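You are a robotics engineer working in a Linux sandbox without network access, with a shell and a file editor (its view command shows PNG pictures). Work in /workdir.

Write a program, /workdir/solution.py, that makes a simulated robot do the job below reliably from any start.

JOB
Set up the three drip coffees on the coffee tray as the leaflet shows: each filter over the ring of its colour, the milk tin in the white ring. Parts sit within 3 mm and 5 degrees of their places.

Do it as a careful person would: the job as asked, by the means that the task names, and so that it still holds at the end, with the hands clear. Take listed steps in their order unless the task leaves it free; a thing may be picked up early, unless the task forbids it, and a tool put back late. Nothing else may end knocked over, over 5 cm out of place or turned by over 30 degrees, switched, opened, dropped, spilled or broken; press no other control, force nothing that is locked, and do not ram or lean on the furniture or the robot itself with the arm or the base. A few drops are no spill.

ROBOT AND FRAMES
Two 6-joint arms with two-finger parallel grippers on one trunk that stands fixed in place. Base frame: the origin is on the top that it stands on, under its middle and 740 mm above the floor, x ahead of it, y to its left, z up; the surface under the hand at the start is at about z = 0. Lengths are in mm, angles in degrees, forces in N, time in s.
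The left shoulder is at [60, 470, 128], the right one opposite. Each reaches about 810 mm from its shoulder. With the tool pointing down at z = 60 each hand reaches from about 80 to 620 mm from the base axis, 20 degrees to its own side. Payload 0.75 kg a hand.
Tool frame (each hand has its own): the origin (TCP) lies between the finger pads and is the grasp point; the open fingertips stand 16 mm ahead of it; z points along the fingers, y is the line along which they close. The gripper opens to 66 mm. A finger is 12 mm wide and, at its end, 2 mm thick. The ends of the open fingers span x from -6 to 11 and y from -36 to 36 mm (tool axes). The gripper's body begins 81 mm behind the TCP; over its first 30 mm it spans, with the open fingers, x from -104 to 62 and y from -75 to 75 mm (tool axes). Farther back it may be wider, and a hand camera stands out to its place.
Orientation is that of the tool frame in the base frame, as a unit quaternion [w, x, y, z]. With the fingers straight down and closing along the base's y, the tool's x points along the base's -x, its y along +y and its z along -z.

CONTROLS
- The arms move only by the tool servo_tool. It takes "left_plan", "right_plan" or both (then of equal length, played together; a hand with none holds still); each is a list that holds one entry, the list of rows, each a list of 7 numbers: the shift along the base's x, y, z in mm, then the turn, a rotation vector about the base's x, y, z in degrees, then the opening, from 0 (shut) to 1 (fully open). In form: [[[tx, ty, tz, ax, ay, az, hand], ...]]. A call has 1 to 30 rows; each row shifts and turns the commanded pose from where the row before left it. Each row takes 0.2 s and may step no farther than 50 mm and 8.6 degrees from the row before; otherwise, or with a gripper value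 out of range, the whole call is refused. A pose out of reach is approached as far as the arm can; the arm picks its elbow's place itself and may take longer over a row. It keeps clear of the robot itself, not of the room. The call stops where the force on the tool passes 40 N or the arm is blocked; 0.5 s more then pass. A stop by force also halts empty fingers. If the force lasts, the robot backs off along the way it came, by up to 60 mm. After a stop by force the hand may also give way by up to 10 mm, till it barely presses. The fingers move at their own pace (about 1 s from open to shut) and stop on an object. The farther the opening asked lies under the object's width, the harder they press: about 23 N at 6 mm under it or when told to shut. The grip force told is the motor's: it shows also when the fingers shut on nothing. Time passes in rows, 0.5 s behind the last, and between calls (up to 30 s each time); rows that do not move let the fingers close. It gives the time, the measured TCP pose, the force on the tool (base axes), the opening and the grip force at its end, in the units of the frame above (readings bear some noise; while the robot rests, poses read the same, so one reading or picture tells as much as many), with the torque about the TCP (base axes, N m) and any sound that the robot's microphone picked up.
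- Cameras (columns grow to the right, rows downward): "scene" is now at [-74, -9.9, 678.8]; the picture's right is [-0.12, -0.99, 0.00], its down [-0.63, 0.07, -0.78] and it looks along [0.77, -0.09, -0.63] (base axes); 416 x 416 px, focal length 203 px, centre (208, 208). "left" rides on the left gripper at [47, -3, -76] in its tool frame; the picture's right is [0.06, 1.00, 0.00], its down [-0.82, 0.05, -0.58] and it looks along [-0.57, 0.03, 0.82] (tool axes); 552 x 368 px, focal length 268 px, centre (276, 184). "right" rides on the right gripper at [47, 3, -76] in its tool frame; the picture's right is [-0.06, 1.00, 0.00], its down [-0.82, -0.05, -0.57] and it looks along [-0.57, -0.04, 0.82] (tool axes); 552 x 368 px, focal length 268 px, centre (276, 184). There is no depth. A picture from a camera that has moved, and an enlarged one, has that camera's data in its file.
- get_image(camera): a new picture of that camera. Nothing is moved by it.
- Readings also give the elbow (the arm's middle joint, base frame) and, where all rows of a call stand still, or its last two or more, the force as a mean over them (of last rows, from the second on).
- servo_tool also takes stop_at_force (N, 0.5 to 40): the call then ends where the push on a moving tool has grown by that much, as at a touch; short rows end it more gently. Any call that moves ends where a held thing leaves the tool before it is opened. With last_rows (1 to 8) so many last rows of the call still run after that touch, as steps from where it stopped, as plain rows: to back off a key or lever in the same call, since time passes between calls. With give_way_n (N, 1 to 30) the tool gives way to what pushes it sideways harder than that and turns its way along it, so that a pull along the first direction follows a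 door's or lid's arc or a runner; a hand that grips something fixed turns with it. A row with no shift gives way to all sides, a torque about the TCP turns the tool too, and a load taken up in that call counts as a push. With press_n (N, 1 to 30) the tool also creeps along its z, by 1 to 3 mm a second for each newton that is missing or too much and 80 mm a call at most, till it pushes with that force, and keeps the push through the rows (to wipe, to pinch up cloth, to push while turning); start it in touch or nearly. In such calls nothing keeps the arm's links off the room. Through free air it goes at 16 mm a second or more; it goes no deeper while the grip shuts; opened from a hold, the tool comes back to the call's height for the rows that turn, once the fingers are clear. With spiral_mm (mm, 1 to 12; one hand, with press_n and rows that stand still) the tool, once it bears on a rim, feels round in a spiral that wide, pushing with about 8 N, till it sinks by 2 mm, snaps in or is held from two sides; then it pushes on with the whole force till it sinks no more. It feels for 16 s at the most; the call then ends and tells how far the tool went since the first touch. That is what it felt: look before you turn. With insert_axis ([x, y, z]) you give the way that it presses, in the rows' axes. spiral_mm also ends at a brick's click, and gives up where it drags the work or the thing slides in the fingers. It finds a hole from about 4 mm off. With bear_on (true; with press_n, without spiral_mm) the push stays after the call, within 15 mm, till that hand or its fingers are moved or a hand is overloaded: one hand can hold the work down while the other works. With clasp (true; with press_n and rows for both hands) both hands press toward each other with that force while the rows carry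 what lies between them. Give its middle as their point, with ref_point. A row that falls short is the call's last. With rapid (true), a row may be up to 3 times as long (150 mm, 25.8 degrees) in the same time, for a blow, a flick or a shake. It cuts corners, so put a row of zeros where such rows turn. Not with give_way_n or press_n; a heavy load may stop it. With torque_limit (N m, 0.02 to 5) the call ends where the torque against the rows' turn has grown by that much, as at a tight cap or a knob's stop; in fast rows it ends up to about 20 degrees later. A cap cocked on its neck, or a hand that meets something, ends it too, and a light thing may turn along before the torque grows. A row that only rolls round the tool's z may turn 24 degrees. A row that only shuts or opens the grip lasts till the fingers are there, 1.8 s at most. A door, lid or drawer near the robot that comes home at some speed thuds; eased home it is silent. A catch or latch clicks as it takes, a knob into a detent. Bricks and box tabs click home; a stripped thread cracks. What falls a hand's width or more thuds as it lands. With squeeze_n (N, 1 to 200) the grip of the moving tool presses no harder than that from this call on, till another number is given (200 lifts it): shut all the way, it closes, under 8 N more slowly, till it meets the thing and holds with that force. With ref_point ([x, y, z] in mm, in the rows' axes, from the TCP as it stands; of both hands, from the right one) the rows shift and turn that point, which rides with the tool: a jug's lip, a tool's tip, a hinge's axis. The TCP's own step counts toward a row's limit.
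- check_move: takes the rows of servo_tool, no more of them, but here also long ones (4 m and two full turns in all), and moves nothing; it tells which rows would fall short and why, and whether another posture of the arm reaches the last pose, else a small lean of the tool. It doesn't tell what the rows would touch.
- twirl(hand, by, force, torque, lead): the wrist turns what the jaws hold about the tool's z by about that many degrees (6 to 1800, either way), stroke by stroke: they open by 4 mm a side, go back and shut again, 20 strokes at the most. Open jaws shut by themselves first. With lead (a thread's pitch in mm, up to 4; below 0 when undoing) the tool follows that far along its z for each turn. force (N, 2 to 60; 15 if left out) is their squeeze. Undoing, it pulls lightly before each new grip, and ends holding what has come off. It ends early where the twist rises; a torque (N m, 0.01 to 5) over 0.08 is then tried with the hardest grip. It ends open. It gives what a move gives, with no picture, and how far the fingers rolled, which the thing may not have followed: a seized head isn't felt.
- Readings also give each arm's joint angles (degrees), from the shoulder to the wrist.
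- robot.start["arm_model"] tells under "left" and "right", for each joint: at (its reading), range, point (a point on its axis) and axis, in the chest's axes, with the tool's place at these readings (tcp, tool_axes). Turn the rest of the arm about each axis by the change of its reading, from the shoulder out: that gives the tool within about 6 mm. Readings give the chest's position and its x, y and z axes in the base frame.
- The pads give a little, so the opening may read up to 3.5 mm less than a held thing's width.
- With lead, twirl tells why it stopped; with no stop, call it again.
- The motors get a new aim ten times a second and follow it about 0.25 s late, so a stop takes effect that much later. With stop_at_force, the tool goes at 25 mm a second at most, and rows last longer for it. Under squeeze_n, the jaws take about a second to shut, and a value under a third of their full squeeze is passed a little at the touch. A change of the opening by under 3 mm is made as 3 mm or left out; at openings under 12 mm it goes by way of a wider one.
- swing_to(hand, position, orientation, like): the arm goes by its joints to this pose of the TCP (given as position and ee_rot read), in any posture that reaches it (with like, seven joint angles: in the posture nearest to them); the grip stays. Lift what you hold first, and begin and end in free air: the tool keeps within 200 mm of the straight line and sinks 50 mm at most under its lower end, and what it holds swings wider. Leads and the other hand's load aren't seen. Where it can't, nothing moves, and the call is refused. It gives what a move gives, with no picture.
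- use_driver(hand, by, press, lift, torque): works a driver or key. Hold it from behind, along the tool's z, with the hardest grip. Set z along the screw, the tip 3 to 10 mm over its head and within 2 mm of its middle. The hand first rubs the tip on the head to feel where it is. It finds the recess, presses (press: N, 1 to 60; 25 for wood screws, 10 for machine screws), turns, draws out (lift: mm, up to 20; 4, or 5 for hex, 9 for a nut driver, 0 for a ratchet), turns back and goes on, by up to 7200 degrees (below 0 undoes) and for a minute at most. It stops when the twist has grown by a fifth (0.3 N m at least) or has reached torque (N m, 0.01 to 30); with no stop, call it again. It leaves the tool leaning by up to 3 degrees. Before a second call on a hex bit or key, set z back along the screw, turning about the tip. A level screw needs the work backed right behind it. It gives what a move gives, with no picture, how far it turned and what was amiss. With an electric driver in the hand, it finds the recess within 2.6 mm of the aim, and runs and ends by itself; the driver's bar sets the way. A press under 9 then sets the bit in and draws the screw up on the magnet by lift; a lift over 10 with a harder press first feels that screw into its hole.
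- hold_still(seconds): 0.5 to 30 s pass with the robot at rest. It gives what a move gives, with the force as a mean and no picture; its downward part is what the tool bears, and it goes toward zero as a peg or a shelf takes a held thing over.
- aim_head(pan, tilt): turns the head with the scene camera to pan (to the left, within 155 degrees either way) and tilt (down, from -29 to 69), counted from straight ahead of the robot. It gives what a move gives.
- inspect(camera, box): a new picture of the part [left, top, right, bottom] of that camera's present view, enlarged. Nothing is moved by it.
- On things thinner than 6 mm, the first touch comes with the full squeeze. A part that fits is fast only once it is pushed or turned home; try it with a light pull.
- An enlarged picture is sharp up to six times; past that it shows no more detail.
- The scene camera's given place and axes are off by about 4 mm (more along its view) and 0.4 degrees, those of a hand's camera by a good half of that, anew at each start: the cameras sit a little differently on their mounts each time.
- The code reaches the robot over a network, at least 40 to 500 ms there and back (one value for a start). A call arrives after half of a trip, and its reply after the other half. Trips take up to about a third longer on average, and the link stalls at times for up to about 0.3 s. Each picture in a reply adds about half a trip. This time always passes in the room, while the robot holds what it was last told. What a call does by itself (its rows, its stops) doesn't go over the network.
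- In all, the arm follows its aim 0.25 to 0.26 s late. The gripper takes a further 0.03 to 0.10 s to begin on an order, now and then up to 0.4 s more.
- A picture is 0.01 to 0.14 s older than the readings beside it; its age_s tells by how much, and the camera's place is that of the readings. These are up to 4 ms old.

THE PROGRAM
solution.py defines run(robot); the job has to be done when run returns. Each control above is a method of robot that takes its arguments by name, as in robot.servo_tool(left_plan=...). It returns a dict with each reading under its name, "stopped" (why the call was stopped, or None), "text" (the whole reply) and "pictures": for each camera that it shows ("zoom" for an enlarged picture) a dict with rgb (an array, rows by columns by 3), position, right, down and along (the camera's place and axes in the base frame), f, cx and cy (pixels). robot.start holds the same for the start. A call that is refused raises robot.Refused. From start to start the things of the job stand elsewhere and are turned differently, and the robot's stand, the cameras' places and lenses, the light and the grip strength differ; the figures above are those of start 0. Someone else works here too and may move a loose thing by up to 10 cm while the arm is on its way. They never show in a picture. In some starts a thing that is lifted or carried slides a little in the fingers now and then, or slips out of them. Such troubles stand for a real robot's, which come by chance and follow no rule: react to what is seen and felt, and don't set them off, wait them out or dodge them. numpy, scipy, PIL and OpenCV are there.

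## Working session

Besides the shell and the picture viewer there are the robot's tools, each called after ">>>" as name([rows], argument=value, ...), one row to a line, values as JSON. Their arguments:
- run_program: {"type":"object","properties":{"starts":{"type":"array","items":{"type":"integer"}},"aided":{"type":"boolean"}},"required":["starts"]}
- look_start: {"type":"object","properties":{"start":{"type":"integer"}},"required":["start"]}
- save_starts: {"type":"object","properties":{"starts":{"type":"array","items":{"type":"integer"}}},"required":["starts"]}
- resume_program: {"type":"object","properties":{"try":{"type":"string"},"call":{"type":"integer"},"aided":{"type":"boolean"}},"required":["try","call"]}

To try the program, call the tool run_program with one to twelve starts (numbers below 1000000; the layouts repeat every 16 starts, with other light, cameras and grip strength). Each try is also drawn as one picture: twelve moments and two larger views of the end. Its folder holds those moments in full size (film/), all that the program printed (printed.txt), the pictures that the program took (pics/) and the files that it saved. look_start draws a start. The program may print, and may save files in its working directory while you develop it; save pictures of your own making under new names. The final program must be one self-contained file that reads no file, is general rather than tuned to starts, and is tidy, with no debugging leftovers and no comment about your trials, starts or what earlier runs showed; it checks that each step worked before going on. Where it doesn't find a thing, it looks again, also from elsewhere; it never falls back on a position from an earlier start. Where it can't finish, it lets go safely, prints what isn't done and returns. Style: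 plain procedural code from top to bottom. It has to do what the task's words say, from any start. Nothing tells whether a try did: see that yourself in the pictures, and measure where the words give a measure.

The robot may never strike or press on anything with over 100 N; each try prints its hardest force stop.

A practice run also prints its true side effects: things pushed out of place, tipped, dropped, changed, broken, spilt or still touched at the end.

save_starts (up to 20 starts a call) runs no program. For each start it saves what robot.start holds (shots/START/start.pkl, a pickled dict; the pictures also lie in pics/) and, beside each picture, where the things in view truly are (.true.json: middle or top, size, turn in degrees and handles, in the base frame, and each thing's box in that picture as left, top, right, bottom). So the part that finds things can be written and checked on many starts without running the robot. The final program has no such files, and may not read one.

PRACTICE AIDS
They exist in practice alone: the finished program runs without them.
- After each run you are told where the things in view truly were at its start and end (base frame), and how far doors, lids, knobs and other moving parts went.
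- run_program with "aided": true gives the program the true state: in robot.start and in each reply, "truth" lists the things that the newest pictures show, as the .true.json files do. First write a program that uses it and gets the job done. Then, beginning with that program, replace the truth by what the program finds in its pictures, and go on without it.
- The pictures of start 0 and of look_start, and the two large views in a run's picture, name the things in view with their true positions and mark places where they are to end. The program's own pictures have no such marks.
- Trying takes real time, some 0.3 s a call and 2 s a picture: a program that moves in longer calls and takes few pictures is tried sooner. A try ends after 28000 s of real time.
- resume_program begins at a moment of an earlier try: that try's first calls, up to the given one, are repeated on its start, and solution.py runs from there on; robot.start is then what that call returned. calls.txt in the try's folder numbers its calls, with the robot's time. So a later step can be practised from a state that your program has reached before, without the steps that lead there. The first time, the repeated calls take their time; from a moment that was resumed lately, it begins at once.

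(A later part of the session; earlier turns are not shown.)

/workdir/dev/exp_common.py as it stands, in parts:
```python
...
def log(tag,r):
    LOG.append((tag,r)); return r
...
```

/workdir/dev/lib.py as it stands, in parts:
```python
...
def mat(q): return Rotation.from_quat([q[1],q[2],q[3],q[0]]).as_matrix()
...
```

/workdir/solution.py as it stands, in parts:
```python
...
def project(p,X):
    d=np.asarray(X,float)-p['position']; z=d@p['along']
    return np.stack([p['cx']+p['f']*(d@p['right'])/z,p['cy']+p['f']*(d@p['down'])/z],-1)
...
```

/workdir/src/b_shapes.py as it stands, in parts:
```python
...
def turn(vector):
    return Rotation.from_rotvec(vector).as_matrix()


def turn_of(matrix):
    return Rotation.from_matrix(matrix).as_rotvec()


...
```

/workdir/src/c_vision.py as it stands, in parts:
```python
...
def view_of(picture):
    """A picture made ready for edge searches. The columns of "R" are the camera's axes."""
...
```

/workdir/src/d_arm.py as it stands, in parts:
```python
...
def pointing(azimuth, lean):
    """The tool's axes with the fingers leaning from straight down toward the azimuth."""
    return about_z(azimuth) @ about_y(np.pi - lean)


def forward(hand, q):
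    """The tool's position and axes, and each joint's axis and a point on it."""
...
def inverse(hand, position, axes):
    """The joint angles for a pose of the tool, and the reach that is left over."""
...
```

View /workdir/viz/a.png

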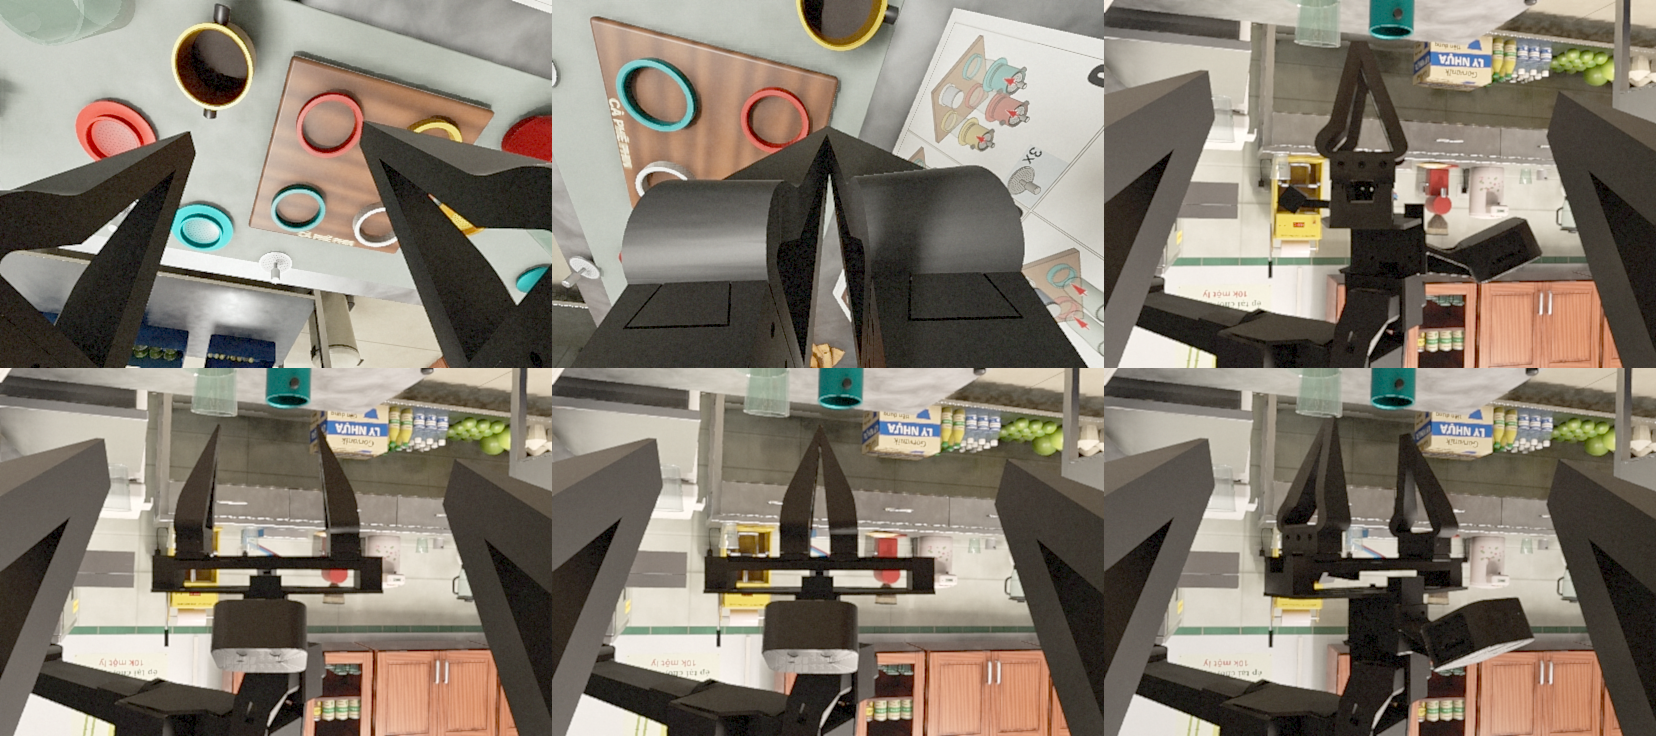

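```bash
cd /workdir; cat > dev/t9.py <<'E'
exec(open('dev/lib.py').read())
poses=[(400,-300,160,25,0),(400,-300,160,95,0),(400,-300,160,-40,15),(480,-430,150,5,10),(410,-110,150,45,10),(410,-110,250,45,20),(500,-110,160,40,25),(500,-110,250,40,30),(420,-10,200,52,28),(580,-150,150,32,35)]
def tau(h,q):
    p,R,ax,pt=forward(h,q)
    elbow,wrist=pt[2],pt[3]; ms=[((SHOULDER[h]+elbow)/2,0.8),((elbow+wrist)/2,0.75),(wrist+R[:,2]*70,0.8)]
    return np.array([sum(m*np.cross(c-pt[j],-UP)@ax[j] for c,m in ms[f:])*9.81e-3 for j,f in enumerate((0,0,1,2,2,2))])
for s in (0,1,2,7):
    L=pickle.load(open(f'runs/007_start{s}/log.pkl','rb'))
    for h,sg,home in (('right',1,[300,-470,300]),('left',-1,[300,430,300])):
        if h=='left' and s>0: continue
        P=poses if h=='right' else poses[:1]+poses[2:3]+poses[4:9]
        rs=[r for t,r in L if t=='pose '+h]; prev=(np.array(home,float),pointing(0,0))
        print(s,h)
        for (x,y,z,yaw,tilt),r in zip(P,rs):
            c=(np.array([x,sg*y,z+10.]),pointing(sg*yaw*DEG,tilt*DEG))
            b=(c[0]+(prev[0]-c[0])*.15,turn(.15*turn_of(prev[1]@c[1].T))@c[1])
            qc=inverse(h,*c)[0]; qb=inverse(h,*b)[0]; q=inverse(h,np.array(r[h+'_position']),mat(r[h+'_ee_rot']))[0]
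            print(' dq',np.round((qc-qb)/DEG,1),'lag',(qc-q)/DEG,'tau',tau(h,q)[1:5]); prev=c
E
python3 dev/t9.py
```

```text
0 right
 dq [ 2.6  5.1 -2.6  0.  -2.5 -1.2] lag [ 0.34 -0.08 -1.57 -0.06  0.01 -0.41] tau [ 5.    3.37 -0.   -0.02]
 dq [  0.    0.    0.    0.    0.  -10.5] lag [ 0.24 -0.48 -0.76  0.06 -0.21 -0.56] tau [ 5.04  3.38  0.   -0.01]
 dq [ 1.2  1.2 -1.3 -2.2  2.3 21.9] lag [ 0.27 -0.12 -1.26 -0.26  0.11  0.42] tau [4.73 3.39 0.13 0.02]
 dq [ -3.9   2.1  -2.5   2.4   0.9 -11.4] lag [-0.14 -0.07 -1.55  0.47  0.45 -0.81] tau [5.25 3.44 0.   0.08]
 dq [ 4.8  5.2 -7.9  0.2  2.7 -1.2] lag [-0.19 -0.24 -1.3   0.21  0.03 -0.69] tau [6.76 3.52 0.   0.08]
 dq [ 0.  -0.7 -1.5 -0.   0.7  0. ] lag [-0.17 -1.48 -1.25  0.05 -0.1  -0.35] tau [6.36 3.6  0.   0.16]
 dq [-0.9  2.  -0.4  0.1 -2.4 -0.2] lag [-0.19 -0.63 -0.51  0.2  -0.8  -0.38] tau [ 7.25  3.66 -0.    0.22]
 dq [-0.  -0.1 -2.2  0.   1.6  0. ] lag [-0.08 -1.59 -1.74  0.11  0.4  -0.16] tau [ 7.13  3.68 -0.    0.25]
 dq [ 1.8  1.1 -0.5  0.  -0.3  0.1] lag [-0.   -0.49 -0.67 -0.1  -0.3   0.2 ] tau [ 7.39  3.7  -0.    0.25]
 dq [-2.9  1.5 -0.7  0.1 -1.9  0. ] lag [-0.06 -0.03 -1.04  0.26  0.05 -0.49] tau [ 7.53  3.73 -0.    0.31]
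0 left
 dq [-1.7  4.6 -2.  -0.  -2.6  2. ] lag [ 0.07 -0.16 -1.3  -0.19 -0.12  0.51] tau [ 5.01  3.37 -0.   -0.02]
 dq [ -1.3   0.4  -0.1   2.5   0.6 -11.7] lag [-0.26 -0.95 -0.39  0.3  -0.09 -0.46] tau [ 4.81  3.39 -0.13  0.02]
 dq [-1.2  4.6 -6.8 -2.7  2.5 12.1] lag [-0.4  -0.15 -1.58 -0.13  0.48  0.3 ] tau [ 6.75  3.52 -0.    0.08]
 dq [-0.  -0.7 -1.5  0.   0.7 -0. ] lag [-0.4  -1.97 -1.05 -0.04  0.13  0.19] tau [ 6.41  3.6  -0.    0.16]
 dq [ 0.9  2.  -0.4 -0.1 -2.4  0.2] lag [-0.02 -0.5  -0.56 -0.08 -0.15 -0.01] tau [7.24 3.67 0.   0.22]
 dq [ 0.  -0.1 -2.2 -0.   1.6 -0. ] lag [ 0.01 -1.9  -1.59 -0.08  0.3  -0.03] tau [7.16 3.68 0.   0.25]
 dq [-1.8  1.1 -0.5 -0.  -0.3 -0.1] lag [-0.19 -0.02 -1.3   0.16  0.22 -0.46] tau [7.36 3.7  0.   0.25]
1 right
 dq [ 2.6  5.1 -2.6  0.  -2.5 -1.2] lag [ 0.31 -0.1  -1.24 -0.09  0.06 -0.55] tau [ 5.01  3.38 -0.   -0.01]
 dq [  0.    0.    0.    0.    0.  -10.5] lag [ 0.13 -0.44 -0.79 -0.09 -0.16 -0.23] tau [ 5.04  3.38 -0.   -0.01]
 dq [ 1.2  1.2 -1.3 -2.2  2.3 21.9] lag [ 0.21 -0.32 -0.82 -0.21 -0.22  0.53] tau [4.75 3.39 0.13 0.02]
 dq [ -3.9   2.1  -2.5   2.4   0.9 -11.4] lag [-0.1   0.04 -1.51  0.21  0.3  -0.57] tau [5.24 3.45 0.   0.08]
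 dq [ 4.8  5.2 -7.9  0.2  2.7 -1.2] lag [ 0.09 -0.27 -1.35  0.11  0.26 -0.39] tau [6.76 3.52 0.   0.08]
 dq [ 0.  -0.7 -1.5 -0.   0.7  0. ] lag [ 0.11 -1.41 -1.23  0.12 -0.13 -0.08] tau [6.36 3.6  0.   0.16]
 dq [-0.9  2.  -0.4  0.1 -2.4 -0.2] lag [-0.18  0.06 -1.28  0.16  0.04 -0.16] tau [ 7.2   3.67 -0.    0.22]
 dq [-0.  -0.1 -2.2  0.   1.6  0. ] lag [-0.2  -1.55 -1.87  0.17  0.24 -0.17] tau [ 7.13  3.68 -0.    0.25]
 dq [ 1.8  1.1 -0.5  0.  -0.3  0.1] lag [-0.05 -0.22 -1.4   0.09 -0.18 -0.09] tau [7.37 3.7  0.   0.24]
 dq [-2.9  1.5 -0.7  0.1 -1.9  0. ] lag [-0.03 -0.23 -1.11 -0.03 -0.35 -0.26] tau [ 7.53  3.72 -0.    0.3 ]
2 right
 dq [ 2.6  5.1 -2.6  0.  -2.5 -1.2] lag [ 0.59 -0.17 -1.33 -0.16 -0.11 -0.15] tau [ 5.01  3.37 -0.   -0.02]
 dq [  0.    0.    0.    0.    0.  -10.5] lag [ 0.29 -0.38 -0.82  0.01  0.22 -0.25] tau [ 5.04  3.38  0.   -0.01]
 dq [ 1.2  1.2 -1.3 -2.2  2.3 21.9] lag [ 0.63 -0.24 -0.94 -0.52  0.1   0.66] tau [4.75 3.39 0.13 0.02]
 dq [ -3.9   2.1  -2.5   2.4   0.9 -11.4] lag [ 0.03 -0.1  -0.94  0.18 -0.13 -0.31] tau [5.26 3.45 0.   0.08]
 dq [ 4.8  5.2 -7.9  0.2  2.7 -1.2] lag [ 0.26  0.21 -1.87  0.23  0.37 -0.09] tau [6.72 3.52 0.   0.08]
 dq [ 0.  -0.7 -1.5 -0.   0.7  0. ] lag [ 0.42 -1.08 -1.97 -0.13  0.48  0.14] tau [6.33 3.6  0.   0.16]
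 dq [-0.9  2.  -0.4  0.1 -2.4 -0.2] lag [-0.47  0.21 -1.66  0.25  0.15 -0.48] tau [ 7.18  3.66 -0.    0.22]
 dq [-0.  -0.1 -2.2  0.   1.6  0. ] lag [-0.4  -1.94 -0.91  0.31 -0.23 -0.39] tau [ 7.16  3.68 -0.    0.25]
 dq [ 1.8  1.1 -0.5  0.  -0.3  0.1] lag [ 0.06 -0.02 -1.44 -0.07  0.62  0.2 ] tau [ 7.36  3.71 -0.    0.25]
 dq [-2.9  1.5 -0.7  0.1 -1.9  0. ] lag [-0.19 -0.45 -0.49 -0.01 -0.16 -0.01] tau [ 7.56  3.73 -0.    0.31]
7 right
 dq [ 2.6  5.1 -2.6  0.  -2.5 -1.2] lag [ 0.45  0.05 -1.32 -0.25 -0.2  -0.27] tau [ 4.99  3.38 -0.   -0.01]
 dq [  0.    0.    0.    0.    0.  -10.5] lag [ 0.18 -0.56 -0.55  0.02 -0.23 -0.69] tau [ 5.06  3.38  0.   -0.01]
 dq [ 1.2  1.2 -1.3 -2.2  2.3 21.9] lag [ 0.29 -0.38 -0.74 -0.38 -0.2   0.55] tau [4.76 3.39 0.13 0.02]
 dq [ -3.9   2.1  -2.5   2.4   0.9 -11.4] lag [ 0.12 -0.42 -1.04  0.41  0.28 -0.3 ] tau [5.28 3.45 0.   0.08]
 dq [ 4.8  5.2 -7.9  0.2  2.7 -1.2] lag [-0.11  0.1  -1.41  0.13 -0.04 -0.44] tau [6.74 3.52 0.   0.08]
 dq [ 0.  -0.7 -1.5 -0.   0.7  0. ] lag [-0.18 -1.66 -0.73  0.31 -0.42 -0.36] tau [6.38 3.6  0.01 0.16]
 dq [-0.9  2.  -0.4  0.1 -2.4 -0.2] lag [-0.07 -0.23 -1.1  -0.02 -0.67 -0.19] tau [ 7.21  3.66 -0.    0.21]
 dq [-0.  -0.1 -2.2  0.   1.6  0. ] lag [-0.13 -1.68 -1.45  0.12  0.58 -0.16] tau [ 7.14  3.69 -0.    0.25]
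 dq [ 1.8  1.1 -0.5  0.  -0.3  0.1] lag [ 0.07 -0.18 -1.01 -0.04  0.09  0.05] tau [ 7.37  3.7  -0.    0.25]
 dq [-2.9  1.5 -0.7  0.1 -1.9  0. ] lag [-0.06 -0.1  -1.61  0.05 -0.04 -0.09] tau [ 7.52  3.72 -0.    0.3 ]
```

```bash
cd /workdir; cat > dev/build.sh <<'E'
#!/bin/bash
# dev/build.sh [extra files]: solution.py = src parts + extras
cd /workdir
cat src/[a-y]_*.py "$@" > solution.py
python3 -m py_compile solution.py && echo built $(wc -l < solution.py) lines
E
chmod +x dev/build.sh
cat > dev/e_lag.py <<'E'
import pickle
def quat(R):
    x,y,z,w=Rotation.from_matrix(R).as_quat(); return [float(w),float(x),float(y),float(z)]
def mat(q): return Rotation.from_quat([q[1],q[2],q[3],q[0]]).as_matrix()
LOG=[]
def log(tag,r):
    LOG.append((tag,r)); return r
def tau(h,q):
    p,R,ax,pt=forward(h,q)
    elbow,wrist=pt[2],pt[3]; ms=[((SHOULDER[h]+elbow)/2,0.8),((elbow+wrist)/2,0.75),(wrist+R[:,2]*70,0.8)]
    return np.array([sum(m*np.cross(c-pt[j],-UP)@ax[j] for c,m in ms[f:])*9.81e-3 for j,f in enumerate((0,0,1,2,2,2))])
def run(robot):
    robot.servo_tool(left_plan=[[[0,0,20,0,0,0,1]]*2],right_plan=[[[0,0,20,0,0,0,1]]*2])
    home={'left':[300,430,300],'right':[300,-470,300]}
    for h in HANDS: robot.swing_to(hand=h,position=home[h],orientation=quat(pointing(0,0)))
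    robot.aim_head(pan=-6,tilt=50)
    p=log('scene',robot.get_image(camera='scene'))['pictures']['scene']
    uv=project(view_of(p),[[x,y,z] for x in (280,720) for y in (-590,410) for z in (0,90)])
    lo,hi=uv.min(0),uv.max(0)
    nx,ny=np.ceil((hi-lo)/68).astype(int)
    for j in range(ny):
        for i in range(nx):
            c=(lo+hi)/2+68*(np.array([i,j])-(np.array([nx,ny])-1)/2)
            log('tile',robot.inspect(camera='scene',box=[int(c[0])-35,int(c[1])-35,int(c[0])+35,int(c[1])+35]))
    rng=np.random.default_rng(int(p['f']*10))
    half=np.array([.3,.66,.55,.12,.2,.3])*DEG
    for h,sg in (('right',1),('left',-1)):
        cmd=[np.array(home[h],float),pointing(0,0)]
        def send(qs):
            rows=[]
            for q in qs:
                P,R=forward(h,q)[:2]; rows.append([*map(float,P-cmd[0]),*map(float,turn_of(R@cmd[1].T)/DEG),1]); cmd[:]=P,R
            r=robot.servo_tool(**{h+'_plan':[rows]}); return r,inverse(h,np.array(r[h+'_position']),mat(r[h+'_ee_rot']))[0]
        qc=inverse(h,*cmd)[0]
        for P,az,lean in (((400,-350,200),20,0),((470,-80,200),44,25))[h=='left':]:
            P=np.array(P)*[1,sg,1.]; R=pointing(sg*az*DEG,lean*DEG); q1=inverse(h,P,R)[0]
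            r,q=send(np.linspace(qc,q1,16)[1:]); log('pic '+h,robot.get_image(camera=h))
            for k in range(16):
                P=P+(rng.normal(size=3)*[.7,2,2][k%3] if k%8<6 else [0,0,25 if k%8==6 else -25])
                qt=inverse(h,P,R)[0]; s=np.sign(qt-q); mid=tau(h,qt)*[0,-.13,-.25,0,0,0]*DEG
                n=int(np.clip(np.linalg.norm(forward(h,q)[0]-P)/2.5,2,12))
                qs=[q+mid+.7*half*s]+list(np.linspace(q,qt,n+1)[1:]+mid+half*s)
                q0=q; r,q=send(qs); qc=qs[-1]
                log('step '+h,dict(q0=q0,qt=qt,qc=qc,q=q,r=r,P=P,n=n))
            log('pic '+h,robot.get_image(camera=h))
        send(np.linspace(qc,inverse(h,np.array(home[h],float),pointing(0,0))[0],20)[1:])
    pickle.dump(LOG,open('log.pkl','wb'))
E
dev/build.sh dev/e_lag.py
```

```text
built 484 lines
```

>>> run_program(starts=[3,5,6,9,11,12,14,15], aided=true)

```text
start 3: the program ran to its end; ended at 104 s after 74 calls; force stops 0; side effects: none; picture: runs/008_start3/film.png
truly, at the start (base frame, mm): coffee tray middle [482.0, -20.0, 21.0], turned 90.0 degrees; small drip glass middle [458.0, -447.0, 40.0], turned -160.0 degrees; red drip plate middle [462.0, -307.0, 17.0], turned 85.0 degrees; red filter chamber middle [628.0, 148.0, 39.0], turned 130.0 degrees; coffee press disc middle [552.0, -188.0, 24.0], turned -23.0 degrees; red filter lid middle [649.0, 21.0, 23.0], turned -75.0 degrees; small drip glass middle [369.0, -280.0, 48.0], turned -101.0 degrees; gold drip plate middle [502.0, 139.0, 17.0], turned 90.0 degrees; gold filter chamber middle [397.0, -179.0, 39.0], turned 180.0 degrees; coffee press disc middle [594.0, -275.0, 24.0], turned 144.0 degrees; small drip glass middle [403.0, 211.0, 48.0], turned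 3.0 degrees; teal drip plate middle [644.0, -110.0, 17.0], turned 95.0 degrees; teal filter chamber middle [533.0, -436.0, 36.0], turned -94.0 degrees; coffee press disc middle [646.0, 304.0, 24.0], turned -59.0 degrees; teal filter lid middle [502.0, 237.0, 23.0], turned 90.0 degrees; small milk tin middle [331.0, 344.0, 32.0], turned 76.0 degrees
truly, at the end (base frame, mm): coffee tray middle [482.0, -20.0, 21.0], turned 90.0 degrees; small drip glass middle [458.0, -447.0, 40.0], turned -160.0 degrees; red drip plate middle [462.0, -307.0, 17.0], turned 85.0 degrees; red filter chamber middle [628.0, 148.0, 39.0], turned 130.0 degrees; coffee press disc middle [552.0, -188.0, 24.0], turned -23.0 degrees; red filter lid middle [649.0, 21.0, 23.0], turned -75.0 degrees; small drip glass middle [369.0, -280.0, 48.0], turned -101.0 degrees; gold drip plate middle [502.0, 139.0, 17.0], turned 90.0 degrees; gold filter chamber middle [397.0, -179.0, 39.0], turned 180.0 degrees; coffee press disc middle [594.0, -275.0, 24.0], turned 144.0 degrees; gold filter lid middle [639.0, -429.0, 20.0], turned 115.0 degrees; small drip glass middle [403.0, 211.0, 48.0], turned 3.0 degrees; teal drip plate middle [644.0, -110.0, 17.0], turned 95.0 degrees; teal filter chamber middle [533.0, -436.0, 36.0], turned -94.0 degrees; coffee press disc middle [646.0, 304.0, 24.0], turned -59.0 degrees; teal filter lid middle [502.0, 237.0, 23.0], turned 90.0 degrees

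start 5: the program ran to its end; ended at 111 s after 72 calls; force stops 0; side effects: none; picture: runs/008_start5/film.png
truly, at the start (base frame, mm): coffee tray middle [482.0, -20.0, 21.0], turned 90.0 degrees; small drip glass middle [371.0, -386.0, 48.0], turned 62.0 degrees; red drip plate middle [502.0, -277.0, 17.0], turned 90.0 degrees; red filter chamber middle [397.0, 139.0, 39.0], turned 180.0 degrees; coffee press disc middle [502.0, -179.0, 24.0], turned 90.0 degrees; red filter lid middle [655.0, 161.0, 23.0], turned 114.0 degrees; small drip glass middle [371.0, -280.0, 48.0], turned 4.0 degrees; gold drip plate middle [502.0, 139.0, 17.0], turned 90.0 degrees; gold filter chamber middle [397.0, -179.0, 39.0], turned 180.0 degrees; coffee press disc middle [624.0, -311.0, 24.0], turned 175.0 degrees; gold filter lid middle [647.0, -417.0, 23.0], turned 73.0 degrees; small drip glass middle [566.0, 358.0, 48.0], turned -13.0 degrees; teal drip plate middle [649.0, -184.0, 17.0], turned 102.0 degrees; teal filter chamber middle [506.0, -405.0, 39.0], turned 134.0 degrees; coffee press disc middle [633.0, 266.0, 24.0], turned -179.0 degrees; teal filter lid middle [323.0, 267.0, 19.0], turned 16.0 degrees
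truly, at the end (base frame, mm): coffee tray middle [482.0, -20.0, 21.0], turned 90.0 degrees; small drip glass middle [371.0, -386.0, 48.0], turned 62.0 degrees; red drip plate middle [502.0, -277.0, 17.0], turned 90.0 degrees; red filter chamber middle [397.0, 139.0, 39.0], turned 180.0 degrees; coffee press disc middle [502.0, -179.0, 24.0], turned 90.0 degrees; red filter lid middle [655.0, 161.0, 23.0], turned 114.0 degrees; small drip glass middle [371.0, -280.0, 48.0], turned 4.0 degrees; gold drip plate middle [502.0, 139.0, 17.0], turned 90.0 degrees; gold filter chamber middle [397.0, -179.0, 39.0], turned 180.0 degrees; coffee press disc middle [624.0, -311.0, 24.0], turned 175.0 degrees; gold filter lid middle [647.0, -417.0, 23.0], turned 73.0 degrees; small drip glass middle [566.0, 358.0, 48.0], turned -13.0 degrees; teal drip plate middle [649.0, -184.0, 17.0], turned 102.0 degrees; teal filter chamber middle [506.0, -405.0, 39.0], turned 134.0 degrees; coffee press disc middle [633.0, 266.0, 24.0], turned -179.0 degrees; teal filter lid middle [323.0, 267.0, 19.0], turned 16.0 degrees

start 6: the program ran to its end; ended at 118 s after 74 calls; force stops 0; side effects: none; picture: runs/008_start6/film.png
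truly, at the start (base frame, mm): coffee tray middle [482.0, -20.0, 21.0], turned 90.0 degrees; small drip glass middle [357.0, -402.0, 48.0], turned -60.0 degrees; red drip plate middle [502.0, -277.0, 17.0], turned 90.0 degrees; red filter chamber middle [388.0, 192.0, 39.0], turned -113.0 degrees; coffee press disc middle [502.0, -179.0, 24.0], turned 90.0 degrees; red filter lid middle [681.0, 73.0, 19.0], turned -167.0 degrees; small drip glass middle [372.0, -310.0, 48.0], turned 129.0 degrees; gold drip plate middle [502.0, 139.0, 17.0], turned 90.0 degrees; gold filter chamber middle [384.0, -219.0, 39.0], turned 7.0 degrees; coffee press disc middle [587.0, -275.0, 24.0], turned 157.0 degrees; gold filter lid middle [634.0, -376.0, 23.0], turned -135.0 degrees; small drip glass middle [607.0, 236.0, 48.0], turned -155.0 degrees; teal drip plate middle [649.0, -107.0, 17.0], turned -159.0 degrees; teal filter chamber middle [520.0, -403.0, 39.0], turned 69.0 degrees; coffee press disc middle [618.0, 334.0, 24.0], turned -36.0 degrees; teal filter lid middle [502.0, 237.0, 23.0], turned 90.0 degrees
truly, at the end (base frame, mm): coffee tray middle [482.0, -20.0, 21.0], turned 90.0 degrees; small drip glass middle [357.0, -402.0, 48.0], turned -60.0 degrees; red drip plate middle [502.0, -277.0, 17.0], turned 90.0 degrees; red filter chamber middle [388.0, 192.0, 39.0], turned -113.0 degrees; coffee press disc middle [502.0, -179.0, 24.0], turned 90.0 degrees; red filter lid middle [681.0, 73.0, 19.0], turned -167.0 degrees; small drip glass middle [372.0, -310.0, 48.0], turned 129.0 degrees; gold drip plate middle [502.0, 139.0, 17.0], turned 90.0 degrees; gold filter chamber middle [384.0, -219.0, 39.0], turned 7.0 degrees; coffee press disc middle [587.0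, -275.0, 24.0], turned 157.0 degrees; gold filter lid middle [634.0, -376.0, 23.0], turned -135.0 degrees; small drip glass middle [607.0, 236.0, 48.0], turned -155.0 degrees; teal drip plate middle [649.0, -107.0, 17.0], turned -159.0 degrees; teal filter chamber middle [520.0, -403.0, 39.0], turned 69.0 degrees; coffee press disc middle [618.0, 334.0, 24.0], turned -36.0 degrees; teal filter lid middle [502.0, 237.0, 23.0], turned 90.0 degrees

start 9: the program ran to its end; ended at 108 s after 72 calls; force stops 0; side effects: none; picture: runs/008_start9/film.png
truly, at the start (base frame, mm): coffee tray middle [482.0, -20.0, 21.0], turned 90.0 degrees; small drip glass middle [368.0, -454.0, 40.0], turned 47.0 degrees; red drip plate middle [482.0, -293.0, 17.0], turned 9.0 degrees; red filter chamber middle [400.0, 201.0, 39.0], turned 49.0 degrees; coffee press disc middle [680.0, -86.0, 20.0], turned 65.0 degrees; red filter lid middle [672.0, 66.0, 20.0], turned 70.0 degrees; small drip glass middle [387.0, -336.0, 48.0], turned 0.0 degrees; gold drip plate middle [502.0, 139.0, 17.0], turned 90.0 degrees; gold filter chamber middle [397.0, -179.0, 39.0], turned 180.0 degrees; coffee press disc middle [607.0, -277.0, 24.0], turned 90.0 degrees; gold filter lid middle [607.0, -375.0, 23.0], turned 90.0 degrees; small drip glass middle [558.0, 365.0, 48.0], turned -20.0 degrees; teal drip plate middle [607.0, -179.0, 17.0], turned 90.0 degrees; teal filter chamber middle [485.0, -416.0, 39.0], turned -169.0 degrees; coffee press disc middle [607.0, 237.0, 24.0], turned 90.0 degrees; teal filter lid middle [529.0, 250.0, 23.0], turned 148.0 degrees
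truly, at the end (base frame, mm): coffee tray middle [482.0, -20.0, 21.0], turned 90.0 degrees; small drip glass middle [368.0, -454.0, 40.0], turned 47.0 degrees; red drip plate middle [482.0, -293.0, 17.0], turned 9.0 degrees; red filter chamber middle [400.0, 201.0, 39.0], turned 49.0 degrees; coffee press disc middle [680.0, -86.0, 20.0], turned 65.0 degrees; red filter lid middle [672.0, 66.0, 20.0], turned 70.0 degrees; small drip glass middle [387.0, -336.0, 48.0], turned 0.0 degrees; gold drip plate middle [502.0, 139.0, 17.0], turned 90.0 degrees; gold filter chamber middle [397.0, -179.0, 39.0], turned 180.0 degrees; coffee press disc middle [607.0, -277.0, 24.0], turned 90.0 degrees; gold filter lid middle [607.0, -375.0, 23.0], turned 90.0 degrees; small drip glass middle [558.0, 365.0, 48.0], turned -20.0 degrees; teal drip plate middle [607.0, -179.0, 17.0], turned 90.0 degrees; teal filter chamber middle [485.0, -416.0, 39.0], turned -169.0 degrees; coffee press disc middle [607.0, 237.0, 24.0], turned 90.0 degrees; teal filter lid middle [529.0, 250.0, 23.0], turned 148.0 degrees

start 11: the program ran to its end; ended at 112 s after 74 calls; force stops 0; side effects: none; picture: runs/008_start11/film.png
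truly, at the start (base frame, mm): coffee tray middle [490.0, -24.0, 21.0], turned 90.0 degrees; small drip glass middle [384.0, -413.0, 48.0], turned 6.0 degrees; red drip plate middle [529.0, -289.0, 17.0], turned -77.0 degrees; red filter chamber middle [406.0, 135.0, 39.0], turned 180.0 degrees; coffee press disc middle [485.0, 138.0, 24.0], turned 88.0 degrees; red filter lid middle [608.0, 150.0, 23.0], turned -76.0 degrees; small drip glass middle [403.0, -281.0, 48.0], turned 90.0 degrees; gold drip plate middle [663.0, -21.0, 17.0], turned -149.0 degrees; gold filter chamber middle [404.0, -183.0, 39.0], turned 180.0 degrees; coffee press disc middle [613.0, -282.0, 24.0], turned 90.0 degrees; gold filter lid middle [612.0, -380.0, 23.0], turned 90.0 degrees; small drip glass middle [364.0, 242.0, 48.0], turned -52.0 degrees; teal drip plate middle [614.0, -184.0, 17.0], turned 90.0 degrees; teal filter chamber middle [517.0, -412.0, 39.0], turned 171.0 degrees; coffee press disc middle [559.0, 369.0, 24.0], turned 165.0 degrees; teal filter lid middle [597.0, 257.0, 23.0], turned -154.0 degrees
truly, at the end (base frame, mm): coffee tray middle [490.0, -24.0, 21.0], turned 90.0 degrees; small drip glass middle [384.0, -413.0, 48.0], turned 6.0 degrees; red drip plate middle [529.0, -289.0, 17.0], turned -77.0 degrees; red filter chamber middle [406.0, 135.0, 39.0], turned 180.0 degrees; coffee press disc middle [485.0, 138.0, 24.0], turned 88.0 degrees; red filter lid middle [608.0, 150.0, 23.0], turned -76.0 degrees; small drip glass middle [403.0, -281.0, 48.0], turned 90.0 degrees; gold drip plate middle [663.0, -21.0, 17.0], turned -149.0 degrees; gold filter chamber middle [404.0, -183.0, 39.0], turned 180.0 degrees; coffee press disc middle [613.0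, -282.0, 24.0], turned 90.0 degrees; gold filter lid middle [612.0, -380.0, 23.0], turned 90.0 degrees; small drip glass middle [364.0, 242.0, 48.0], turned -52.0 degrees; teal drip plate middle [614.0, -184.0, 17.0], turned 90.0 degrees; teal filter chamber middle [517.0, -412.0, 39.0], turned 171.0 degrees; coffee press disc middle [559.0, 369.0, 24.0], turned 165.0 degrees; teal filter lid middle [597.0, 257.0, 23.0], turned -154.0 degrees

start 12: the program ran to its end; ended at 101 s after 74 calls; force stops 0; side effects: none; picture: runs/008_start12/film.png
truly, at the start (base frame, mm): coffee tray middle [482.0, -20.0, 21.0], turned 90.0 degrees; small drip glass middle [360.0, -408.0, 48.0], turned -169.0 degrees; red drip plate middle [502.0, -277.0, 17.0], turned 90.0 degrees; red filter chamber middle [390.0, 150.0, 39.0], turned 16.0 degrees; coffee press disc middle [523.0, -196.0, 24.0], turned -100.0 degrees; red filter lid middle [651.0, 34.0, 23.0], turned 22.0 degrees; small drip glass middle [397.0, -277.0, 48.0], turned 90.0 degrees; gold drip plate middle [502.0, 139.0, 17.0], turned 90.0 degrees; gold filter chamber middle [397.0, -179.0, 39.0], turned 180.0 degrees; coffee press disc middle [601.0, -312.0, 24.0], turned -114.0 degrees; gold filter lid middle [625.0, -408.0, 23.0], turned -39.0 degrees; small drip glass middle [313.0, 360.0, 44.0], turned 93.0 degrees; teal drip plate middle [674.0, -186.0, 14.0], turned -119.0 degrees; teal filter chamber middle [527.0, -409.0, 39.0], turned -104.0 degrees; coffee press disc middle [590.0, 252.0, 24.0], turned -169.0 degrees; teal filter lid middle [674.0, 228.0, 20.0], turned -76.0 degrees
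truly, at the end (base frame, mm): coffee tray middle [482.0, -20.0, 21.0], turned 90.0 degrees; small drip glass middle [360.0, -408.0, 48.0], turned -169.0 degrees; red drip plate middle [502.0, -277.0, 17.0], turned 90.0 degrees; red filter chamber middle [390.0, 150.0, 39.0], turned 16.0 degrees; coffee press disc middle [523.0, -196.0, 24.0], turned -100.0 degrees; red filter lid middle [651.0, 34.0, 23.0], turned 22.0 degrees; small drip glass middle [397.0, -277.0, 48.0], turned 90.0 degrees; gold drip plate middle [502.0, 139.0, 17.0], turned 90.0 degrees; gold filter chamber middle [397.0, -179.0, 39.0], turned 180.0 degrees; coffee press disc middle [601.0, -312.0, 24.0], turned -114.0 degrees; gold filter lid middle [625.0, -408.0, 23.0], turned -39.0 degrees; small drip glass middle [313.0, 360.0, 44.0], turned 93.0 degrees; teal drip plate middle [674.0, -186.0, 14.0], turned -119.0 degrees; teal filter chamber middle [527.0, -409.0, 39.0], turned -104.0 degrees; coffee press disc middle [590.0, 252.0, 24.0], turned -169.0 degrees; teal filter lid middle [674.0, 228.0, 20.0], turned -76.0 degrees

start 14: the program ran to its end; ended at 136 s after 74 calls; force stops 0; side effects: none; picture: runs/008_start14/film.png
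truly, at the start (base frame, mm): coffee tray middle [487.0, -26.0, 21.0], turned 89.0 degrees; small drip glass middle [357.0, -396.0, 48.0], turned -137.0 degrees; red drip plate middle [503.0, -284.0, 17.0], turned 89.0 degrees; red filter chamber middle [405.0, 134.0, 39.0], turned 179.0 degrees; coffee press disc middle [677.0, -88.0, 22.0], turned -30.0 degrees; red filter lid middle [655.0, 41.0, 23.0], turned 22.0 degrees; small drip glass middle [408.0, -281.0, 48.0], turned 15.0 degrees; gold drip plate middle [510.0, 132.0, 17.0], turned 89.0 degrees; gold filter chamber middle [400.0, -184.0, 39.0], turned 179.0 degrees; coffee press disc middle [644.0, -333.0, 24.0], turned -139.0 degrees; gold filter lid middle [633.0, -427.0, 23.0], turned 44.0 degrees; small drip glass middle [372.0, 244.0, 48.0], turned -173.0 degrees; teal drip plate middle [610.0, -187.0, 17.0], turned 89.0 degrees; teal filter chamber middle [512.0, -450.0, 31.0], turned -45.0 degrees; coffee press disc middle [609.0, 307.0, 24.0], turned 172.0 degrees; teal filter lid middle [511.0, 230.0, 23.0], turned 89.0 degrees
truly, at the end (base frame, mm): coffee tray middle [487.0, -26.0, 21.0], turned 89.0 degrees; small drip glass middle [357.0, -396.0, 48.0], turned -137.0 degrees; red drip plate middle [503.0, -284.0, 17.0], turned 89.0 degrees; red filter chamber middle [405.0, 134.0, 39.0], turned 179.0 degrees; coffee press disc middle [677.0, -88.0, 22.0], turned -30.0 degrees; red filter lid middle [655.0, 41.0, 23.0], turned 22.0 degrees; small drip glass middle [408.0, -281.0, 48.0], turned 15.0 degrees; gold drip plate middle [510.0, 132.0, 17.0], turned 89.0 degrees; gold filter chamber middle [400.0, -184.0, 39.0], turned 179.0 degrees; coffee press disc middle [644.0,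 -333.0, 24.0], turned -139.0 degrees; gold filter lid middle [633.0, -427.0, 23.0], turned 44.0 degrees; small drip glass middle [372.0, 244.0, 48.0], turned -173.0 degrees; teal drip plate middle [610.0, -187.0, 17.0], turned 89.0 degrees; teal filter chamber middle [512.0, -450.0, 31.0], turned -45.0 degrees; coffee press disc middle [609.0, 307.0, 24.0], turned 172.0 degrees; teal filter lid middle [511.0, 230.0, 23.0], turned 89.0 degrees

start 15: the program ran to its end; ended at 135 s after 74 calls; force stops 0; side effects: none; picture: runs/008_start15/film.png
truly, at the start (base frame, mm): coffee tray middle [481.0, -18.0, 21.0], turned 90.0 degrees; small drip glass middle [377.0, -395.0, 48.0], turned 125.0 degrees; red drip plate middle [501.0, -275.0, 17.0], turned 90.0 degrees; red filter chamber middle [396.0, 141.0, 39.0], turned 180.0 degrees; coffee press disc middle [501.0, -177.0, 24.0], turned 90.0 degrees; red filter lid middle [672.0, 63.0, 20.0], turned -162.0 degrees; small drip glass middle [396.0, -275.0, 48.0], turned 90.0 degrees; gold drip plate middle [501.0, 141.0, 17.0], turned 90.0 degrees; gold filter chamber middle [396.0, -177.0, 39.0], turned 180.0 degrees; coffee press disc middle [606.0, -275.0, 24.0], turned 90.0 degrees; gold filter lid middle [621.0, -355.0, 23.0], turned 147.0 degrees; small drip glass middle [437.0, 237.0, 48.0], turned -126.0 degrees; teal drip plate middle [606.0, -177.0, 17.0], turned 90.0 degrees; teal filter chamber middle [500.0, -373.0, 39.0], turned 180.0 degrees; coffee press disc middle [644.0, 234.0, 24.0], turned 87.0 degrees; teal filter lid middle [587.0, 361.0, 23.0], turned -114.0 degrees
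truly, at the end (base frame, mm): coffee tray middle [481.0, -18.0, 21.0], turned 90.0 degrees; small drip glass middle [377.0, -395.0, 48.0], turned 125.0 degrees; red drip plate middle [501.0, -275.0, 17.0], turned 90.0 degrees; red filter chamber middle [396.0, 141.0, 39.0], turned 180.0 degrees; coffee press disc middle [501.0, -177.0, 24.0], turned 90.0 degrees; red filter lid middle [672.0, 63.0, 20.0], turned -162.0 degrees; small drip glass middle [396.0, -275.0, 48.0], turned 90.0 degrees; gold drip plate middle [501.0, 141.0, 17.0], turned 90.0 degrees; gold filter chamber middle [396.0, -177.0, 39.0], turned 180.0 degrees; coffee press disc middle [606.0, -275.0, 24.0], turned 90.0 degrees; gold filter lid middle [621.0, -355.0, 23.0], turned 147.0 degrees; small drip glass middle [437.0, 237.0, 48.0], turned -126.0 degrees; teal drip plate middle [606.0, -177.0, 17.0], turned 90.0 degrees; teal filter chamber middle [500.0, -373.0, 39.0], turned 180.0 degrees; coffee press disc middle [644.0, 234.0, 24.0], turned 87.0 degrees; teal filter lid middle [587.0, 361.0, 23.0], turned -114.0 degrees
```

```bash
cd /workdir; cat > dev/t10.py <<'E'
exec(open('dev/lib.py').read())
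def tau(h,q):
    p,R,ax,pt=forward(h,q)
    elbow,wrist=pt[2],pt[3]; ms=[((SHOULDER[h]+elbow)/2,0.8),((elbow+wrist)/2,0.75),(wrist+R[:,2]*70,0.8)]
    return np.array([sum(m*np.cross(c-pt[j],-UP)@ax[j] for c,m in ms[f:])*9.81e-3 for j,f in enumerate((0,0,1,2,2,2))])
for s in (3,5,6,9,11,12,14,15):
    L=pickle.load(open(f'runs/008_start{s}/log.pkl','rb'))
    for h in HANDS:
        S=[r for t,r in L if t=='step '+h]
        for G in (S[:16],S[16:]):
            if not G: continue
            lag=np.array([g['qc']-g['q'] for g in G])/DEG; dq=np.array([g['q']-g['q0'] for g in G])/DEG
            e=np.array([g['r'][h+'_position']-g['P'] for g in G])
            out=[]
            for j in range(6):
                m=abs(dq[:,j])>.15; 
                up,dn=lag[m&(dq[:,j]>0),j],lag[m&(dq[:,j]<0),j]
                out.append('%5.2f+-%.2f(%.2f)'%((up.mean()+dn.mean())/2,(up.mean()-dn.mean())/2,np.sqrt((up.var()+dn.var())/2)) if len(up) and len(dn) else '      -          ')
            print(s,h[0],' '.join(out),'tau',tau(h,G[0]['q'])[1:3],'err',np.sqrt((e**2).mean(0)))
L=pickle.load(open(f'runs/008_start3/log.pkl','rb'))
for t,g in L:
    if t=='step left': print('want',(g['qt']-g['q0'])/DEG,'err',(g['q']-g['qt'])/DEG,g['r']['left_position']-g['P'])
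E
python3 dev/t10.py 2>&1 | grep -v Warn
```

```text
3 l  0.03+-0.24(0.06) -1.21+-0.86(0.16) -0.74+-0.46(0.41) -0.02+--0.04(0.07)  0.07+-0.17(0.23)  0.09+-0.27(0.08) tau [7.19 3.69] err [0.69 0.94 2.36]
3 r  0.04+-0.34(0.09) -0.76+-0.47(0.09) -0.61+-0.39(0.17)  0.06+--0.00(0.05)  0.06+-0.04(0.17)  0.07+-0.29(0.16) tau [4.66 3.45] err [1.38 0.42 1.54]
3 r -0.02+-0.33(0.09) -1.09+-0.69(0.16) -0.65+-0.46(0.40) -0.00+--0.01(0.07) -0.12+-0.22(0.30)  0.04+-0.23(0.15) tau [7.15 3.69] err [0.76 0.45 1.4 ]
5 l -0.00+-0.20(0.09) -1.37+-0.70(0.16) -0.36+-0.34(0.14) -0.05+--0.04(0.17) -0.31+--0.03(0.24)  0.06+-0.18(0.10) tau [7.19 3.69] err [1.23 1.16 2.97]
5 r  0.02+-0.32(0.10) -0.82+-0.57(0.05) -0.50+-0.47(0.15)  0.06+-0.01(0.04) -0.02+-0.09(0.11) -0.02+-0.23(0.13) tau [4.64 3.45] err [1.48 0.59 1.22]
5 r  0.01+-0.26(0.04) -1.26+-0.84(0.14) -0.53+-0.57(0.31)  0.03+--0.00(0.08) -0.27+-0.16(0.26) -0.03+-0.11(0.11) tau [7.19 3.69] err [0.91 0.83 1.66]
6 l -0.00+-0.20(0.04) -1.34+-0.75(0.05) -0.28+-0.26(0.36) -0.04+-0.02(0.10) -0.29+--0.01(0.31) -0.05+-0.16(0.08) tau [7.2  3.69] err [1.18 1.24 2.11]
6 r       -           -0.83+-0.47(0.13) -0.60+-0.53(0.24)  0.02+-0.03(0.02)  0.00+-0.22(0.22)  0.00+-0.23(0.07) tau [4.63 3.45] err [1.37 0.43 1.08]
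6 r  0.02+-0.25(0.08) -1.04+-0.67(0.09) -1.08+-0.46(0.18)  0.01+--0.03(0.12)  0.13+-0.04(0.17)  0.04+-0.26(0.13) tau [7.18 3.69] err [0.95 0.51 2.28]
9 l  0.04+-0.26(0.05) -1.12+-0.65(0.07) -0.69+-0.36(0.19)  0.01+--0.01(0.05) -0.12+--0.01(0.16)  0.06+-0.28(0.16) tau [7.19 3.69] err [0.71 1.01 1.98]
9 r -0.06+-0.35(0.12) -0.85+-0.56(0.13) -0.61+-0.50(0.14)  0.03+-0.00(0.04)  0.01+-0.10(0.17) -0.00+-0.20(0.13) tau [4.63 3.44] err [1.2  0.8  1.29]
9 r  0.08+-0.20(0.08) -1.30+-0.64(0.21) -0.45+-0.37(0.32) -0.01+--0.01(0.11) -0.13+-0.02(0.22)  0.00+-0.09(0.12) tau [7.2  3.69] err [1.2  0.84 2.6 ]
11 l  0.06+-0.27(0.05) -1.42+-0.69(0.12) -0.39+-0.30(0.22) -0.07+-0.03(0.08) -0.27+--0.00(0.31)  0.00+-0.26(0.09) tau [7.19 3.69] err [0.96 1.25 2.36]
11 r -0.05+-0.35(0.13) -0.74+-0.49(0.12) -0.62+-0.56(0.14)  0.05+--0.01(0.05)  0.09+-0.12(0.15) -0.12+-0.19(0.13) tau [4.64 3.45] err [1.34 0.87 1.14]
11 r -0.06+-0.30(0.06) -1.44+-0.73(0.11) -0.31+-0.65(0.23)  0.09+-0.01(0.09) -0.27+-0.11(0.21) -0.06+-0.22(0.18) tau [7.18 3.69] err [0.97 0.98 2.03]
12 l  0.03+-0.25(0.06) -1.22+-0.73(0.16) -0.64+-0.52(0.23) -0.07+--0.02(0.15) -0.15+-0.09(0.27)  0.06+-0.26(0.09) tau [7.18 3.69] err [0.75 0.69 1.15]
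12 r -0.07+-0.30(0.10) -0.78+-0.47(0.12) -0.57+-0.49(0.18)  0.24+-0.04(0.14)  0.06+-0.11(0.14) -0.07+-0.20(0.14) tau [4.65 3.45] err [1.52 0.57 1.33]
12 r -0.00+-0.26(0.08) -1.30+-0.60(0.10) -0.49+-0.41(0.25)  0.01+-0.01(0.11) -0.09+-0.12(0.26)  0.04+-0.21(0.11) tau [7.2  3.69] err [1.24 1.25 1.19]
14 l  0.09+-0.31(0.12) -1.19+-0.76(0.15) -0.73+-0.42(0.47) -0.07+--0.07(0.12) -0.03+-0.03(0.46)  0.06+-0.17(0.21) tau [7.21 3.69] err [0.91 1.26 2.72]
14 r  0.03+-0.24(0.11) -0.73+-0.57(0.14) -0.72+-0.35(0.21)  0.08+--0.08(0.04)  0.08+-0.04(0.18)  0.05+-0.30(0.13) tau [4.64 3.45] err [1.12 0.6  1.48]
14 r -0.01+-0.27(0.06) -1.17+-0.77(0.14) -0.68+-0.44(0.35)  0.21+--0.01(0.10) -0.06+-0.12(0.29)  0.03+-0.24(0.10) tau [7.2  3.69] err [0.92 0.73 2.01]
15 l  0.05+-0.30(0.08) -1.17+-0.65(0.13) -0.69+-0.34(0.18) -0.08+-0.02(0.08) -0.06+-0.00(0.16)  0.09+-0.22(0.13) tau [7.19 3.69] err [0.8  1.1  1.81]
15 r  0.04+-0.40(0.10) -0.91+-0.45(0.13) -0.57+-0.54(0.14)  0.04+-0.00(0.03)  0.02+-0.06(0.14)  0.05+-0.21(0.17) tau [4.65 3.45] err [1.71 0.8  1.48]
15 r  0.08+-0.36(0.10) -1.30+-0.63(0.15) -0.59+-0.40(0.27) -0.04+--0.03(0.11) -0.20+--0.00(0.21)  0.13+-0.21(0.15) tau [7.2  3.69] err [1.17 0.72 2.09]
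want [-0.07 -0.59 -1.   -0.04 -0.38  0.34] err [-0.16  0.39 -0.45 -0.07  0.09 -0.11] [-0.12 -2.4  -0.97]
want [ 0.24  0.65 -1.1   0.03  0.42  0.2 ] err [ 0.07 -0.11  0.37  0.1  -0.51 -0.02] [ 0.94  0.49 -0.62]
want [ 0.29  0.64 -1.34 -0.26  0.95  0.41] err [-0.04 -0.05  0.09  0.15 -0.29 -0.14] [ 0.46 -0.4   0.3 ]
want [ 0.01  0.32 -0.63 -0.13  0.56  0.1 ] err [ 0.01 -0.12  0.23  0.12 -0.36 -0.08] [0.59 0.18 0.17]
want [-0.19  0.74 -0.75 -0.04  0.26 -0.11] err [-0.05  0.17 -0.27  0.04  0.07 -0.02] [ 0.3  -0.83  0.01]
want [-0.14 -0.05  0.33  0.05 -0.25 -0.19] err [ 0.09  0.12 -0.49 -0.16  0.38  0.05] [0.54 0.04 1.45]
want [-0.09  0.43 -5.21  0.17  4.76 -0.07] err [-0.03  0.41 -0.42  0.04  0.34 -0.15] [ 0.34 -0.56 -1.85]
want [ 0.03 -0.96  6.12 -0.05 -5.49  0.17] err [ 0.12  0.46 -0.21 -0.14  0.05  0.03] [ 1.24 -0.16 -3.25]
want [-0.28 -0.61  1.38  0.21 -1.07 -0.2 ] err [ 0.    0.48 -0.26 -0.11  0.08  0.02] [ 0.56 -0.96 -3.24]
want [-0.06 -0.58  0.36  0.14 -0.08 -0.08] err [-0.03  0.43  0.05 -0.07 -0.18 -0.13] [ 0.25 -1.02 -4.33]
want [ 0.09 -0.99  1.49  0.04 -0.79  0.2 ] err [-0.09  0.61 -0.41  0.27  0.22 -0.15] [ 0.88 -0.84 -3.73]
want [ 0.14 -1.56  2.24 -0.3  -1.11  0.21] err [-0.07  0.39 -0.02  0.24 -0.2  -0.14] [ 0.81 -0.72 -3.5 ]
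want [ 0.16 -0.39  0.22 -0.29 -0.01  0.24] err [-0.04  0.29  0.04  0.22 -0.44 -0.17] [ 1.29 -0.88 -2.52]
want [-0.24 -0.28 -0.67 -0.09  1.06 -0.15] err [-0.11  0.28 -0.16  0.05 -0.04 -0.23] [ 0.03 -1.28 -1.65]
want [ 0.11 -0.04 -5.01 -0.05  4.96  0.23] err [ 0.09  0.   -0.25 -0.15  0.01 -0.07] [ 0.73 -0.18  1.65]
want [-0.09 -0.24  5.42  0.15 -4.94  0.08] err [-0.14  0.14  0.21  0.21 -0.44 -0.04] [ 0.13 -1.08 -2.15]
```

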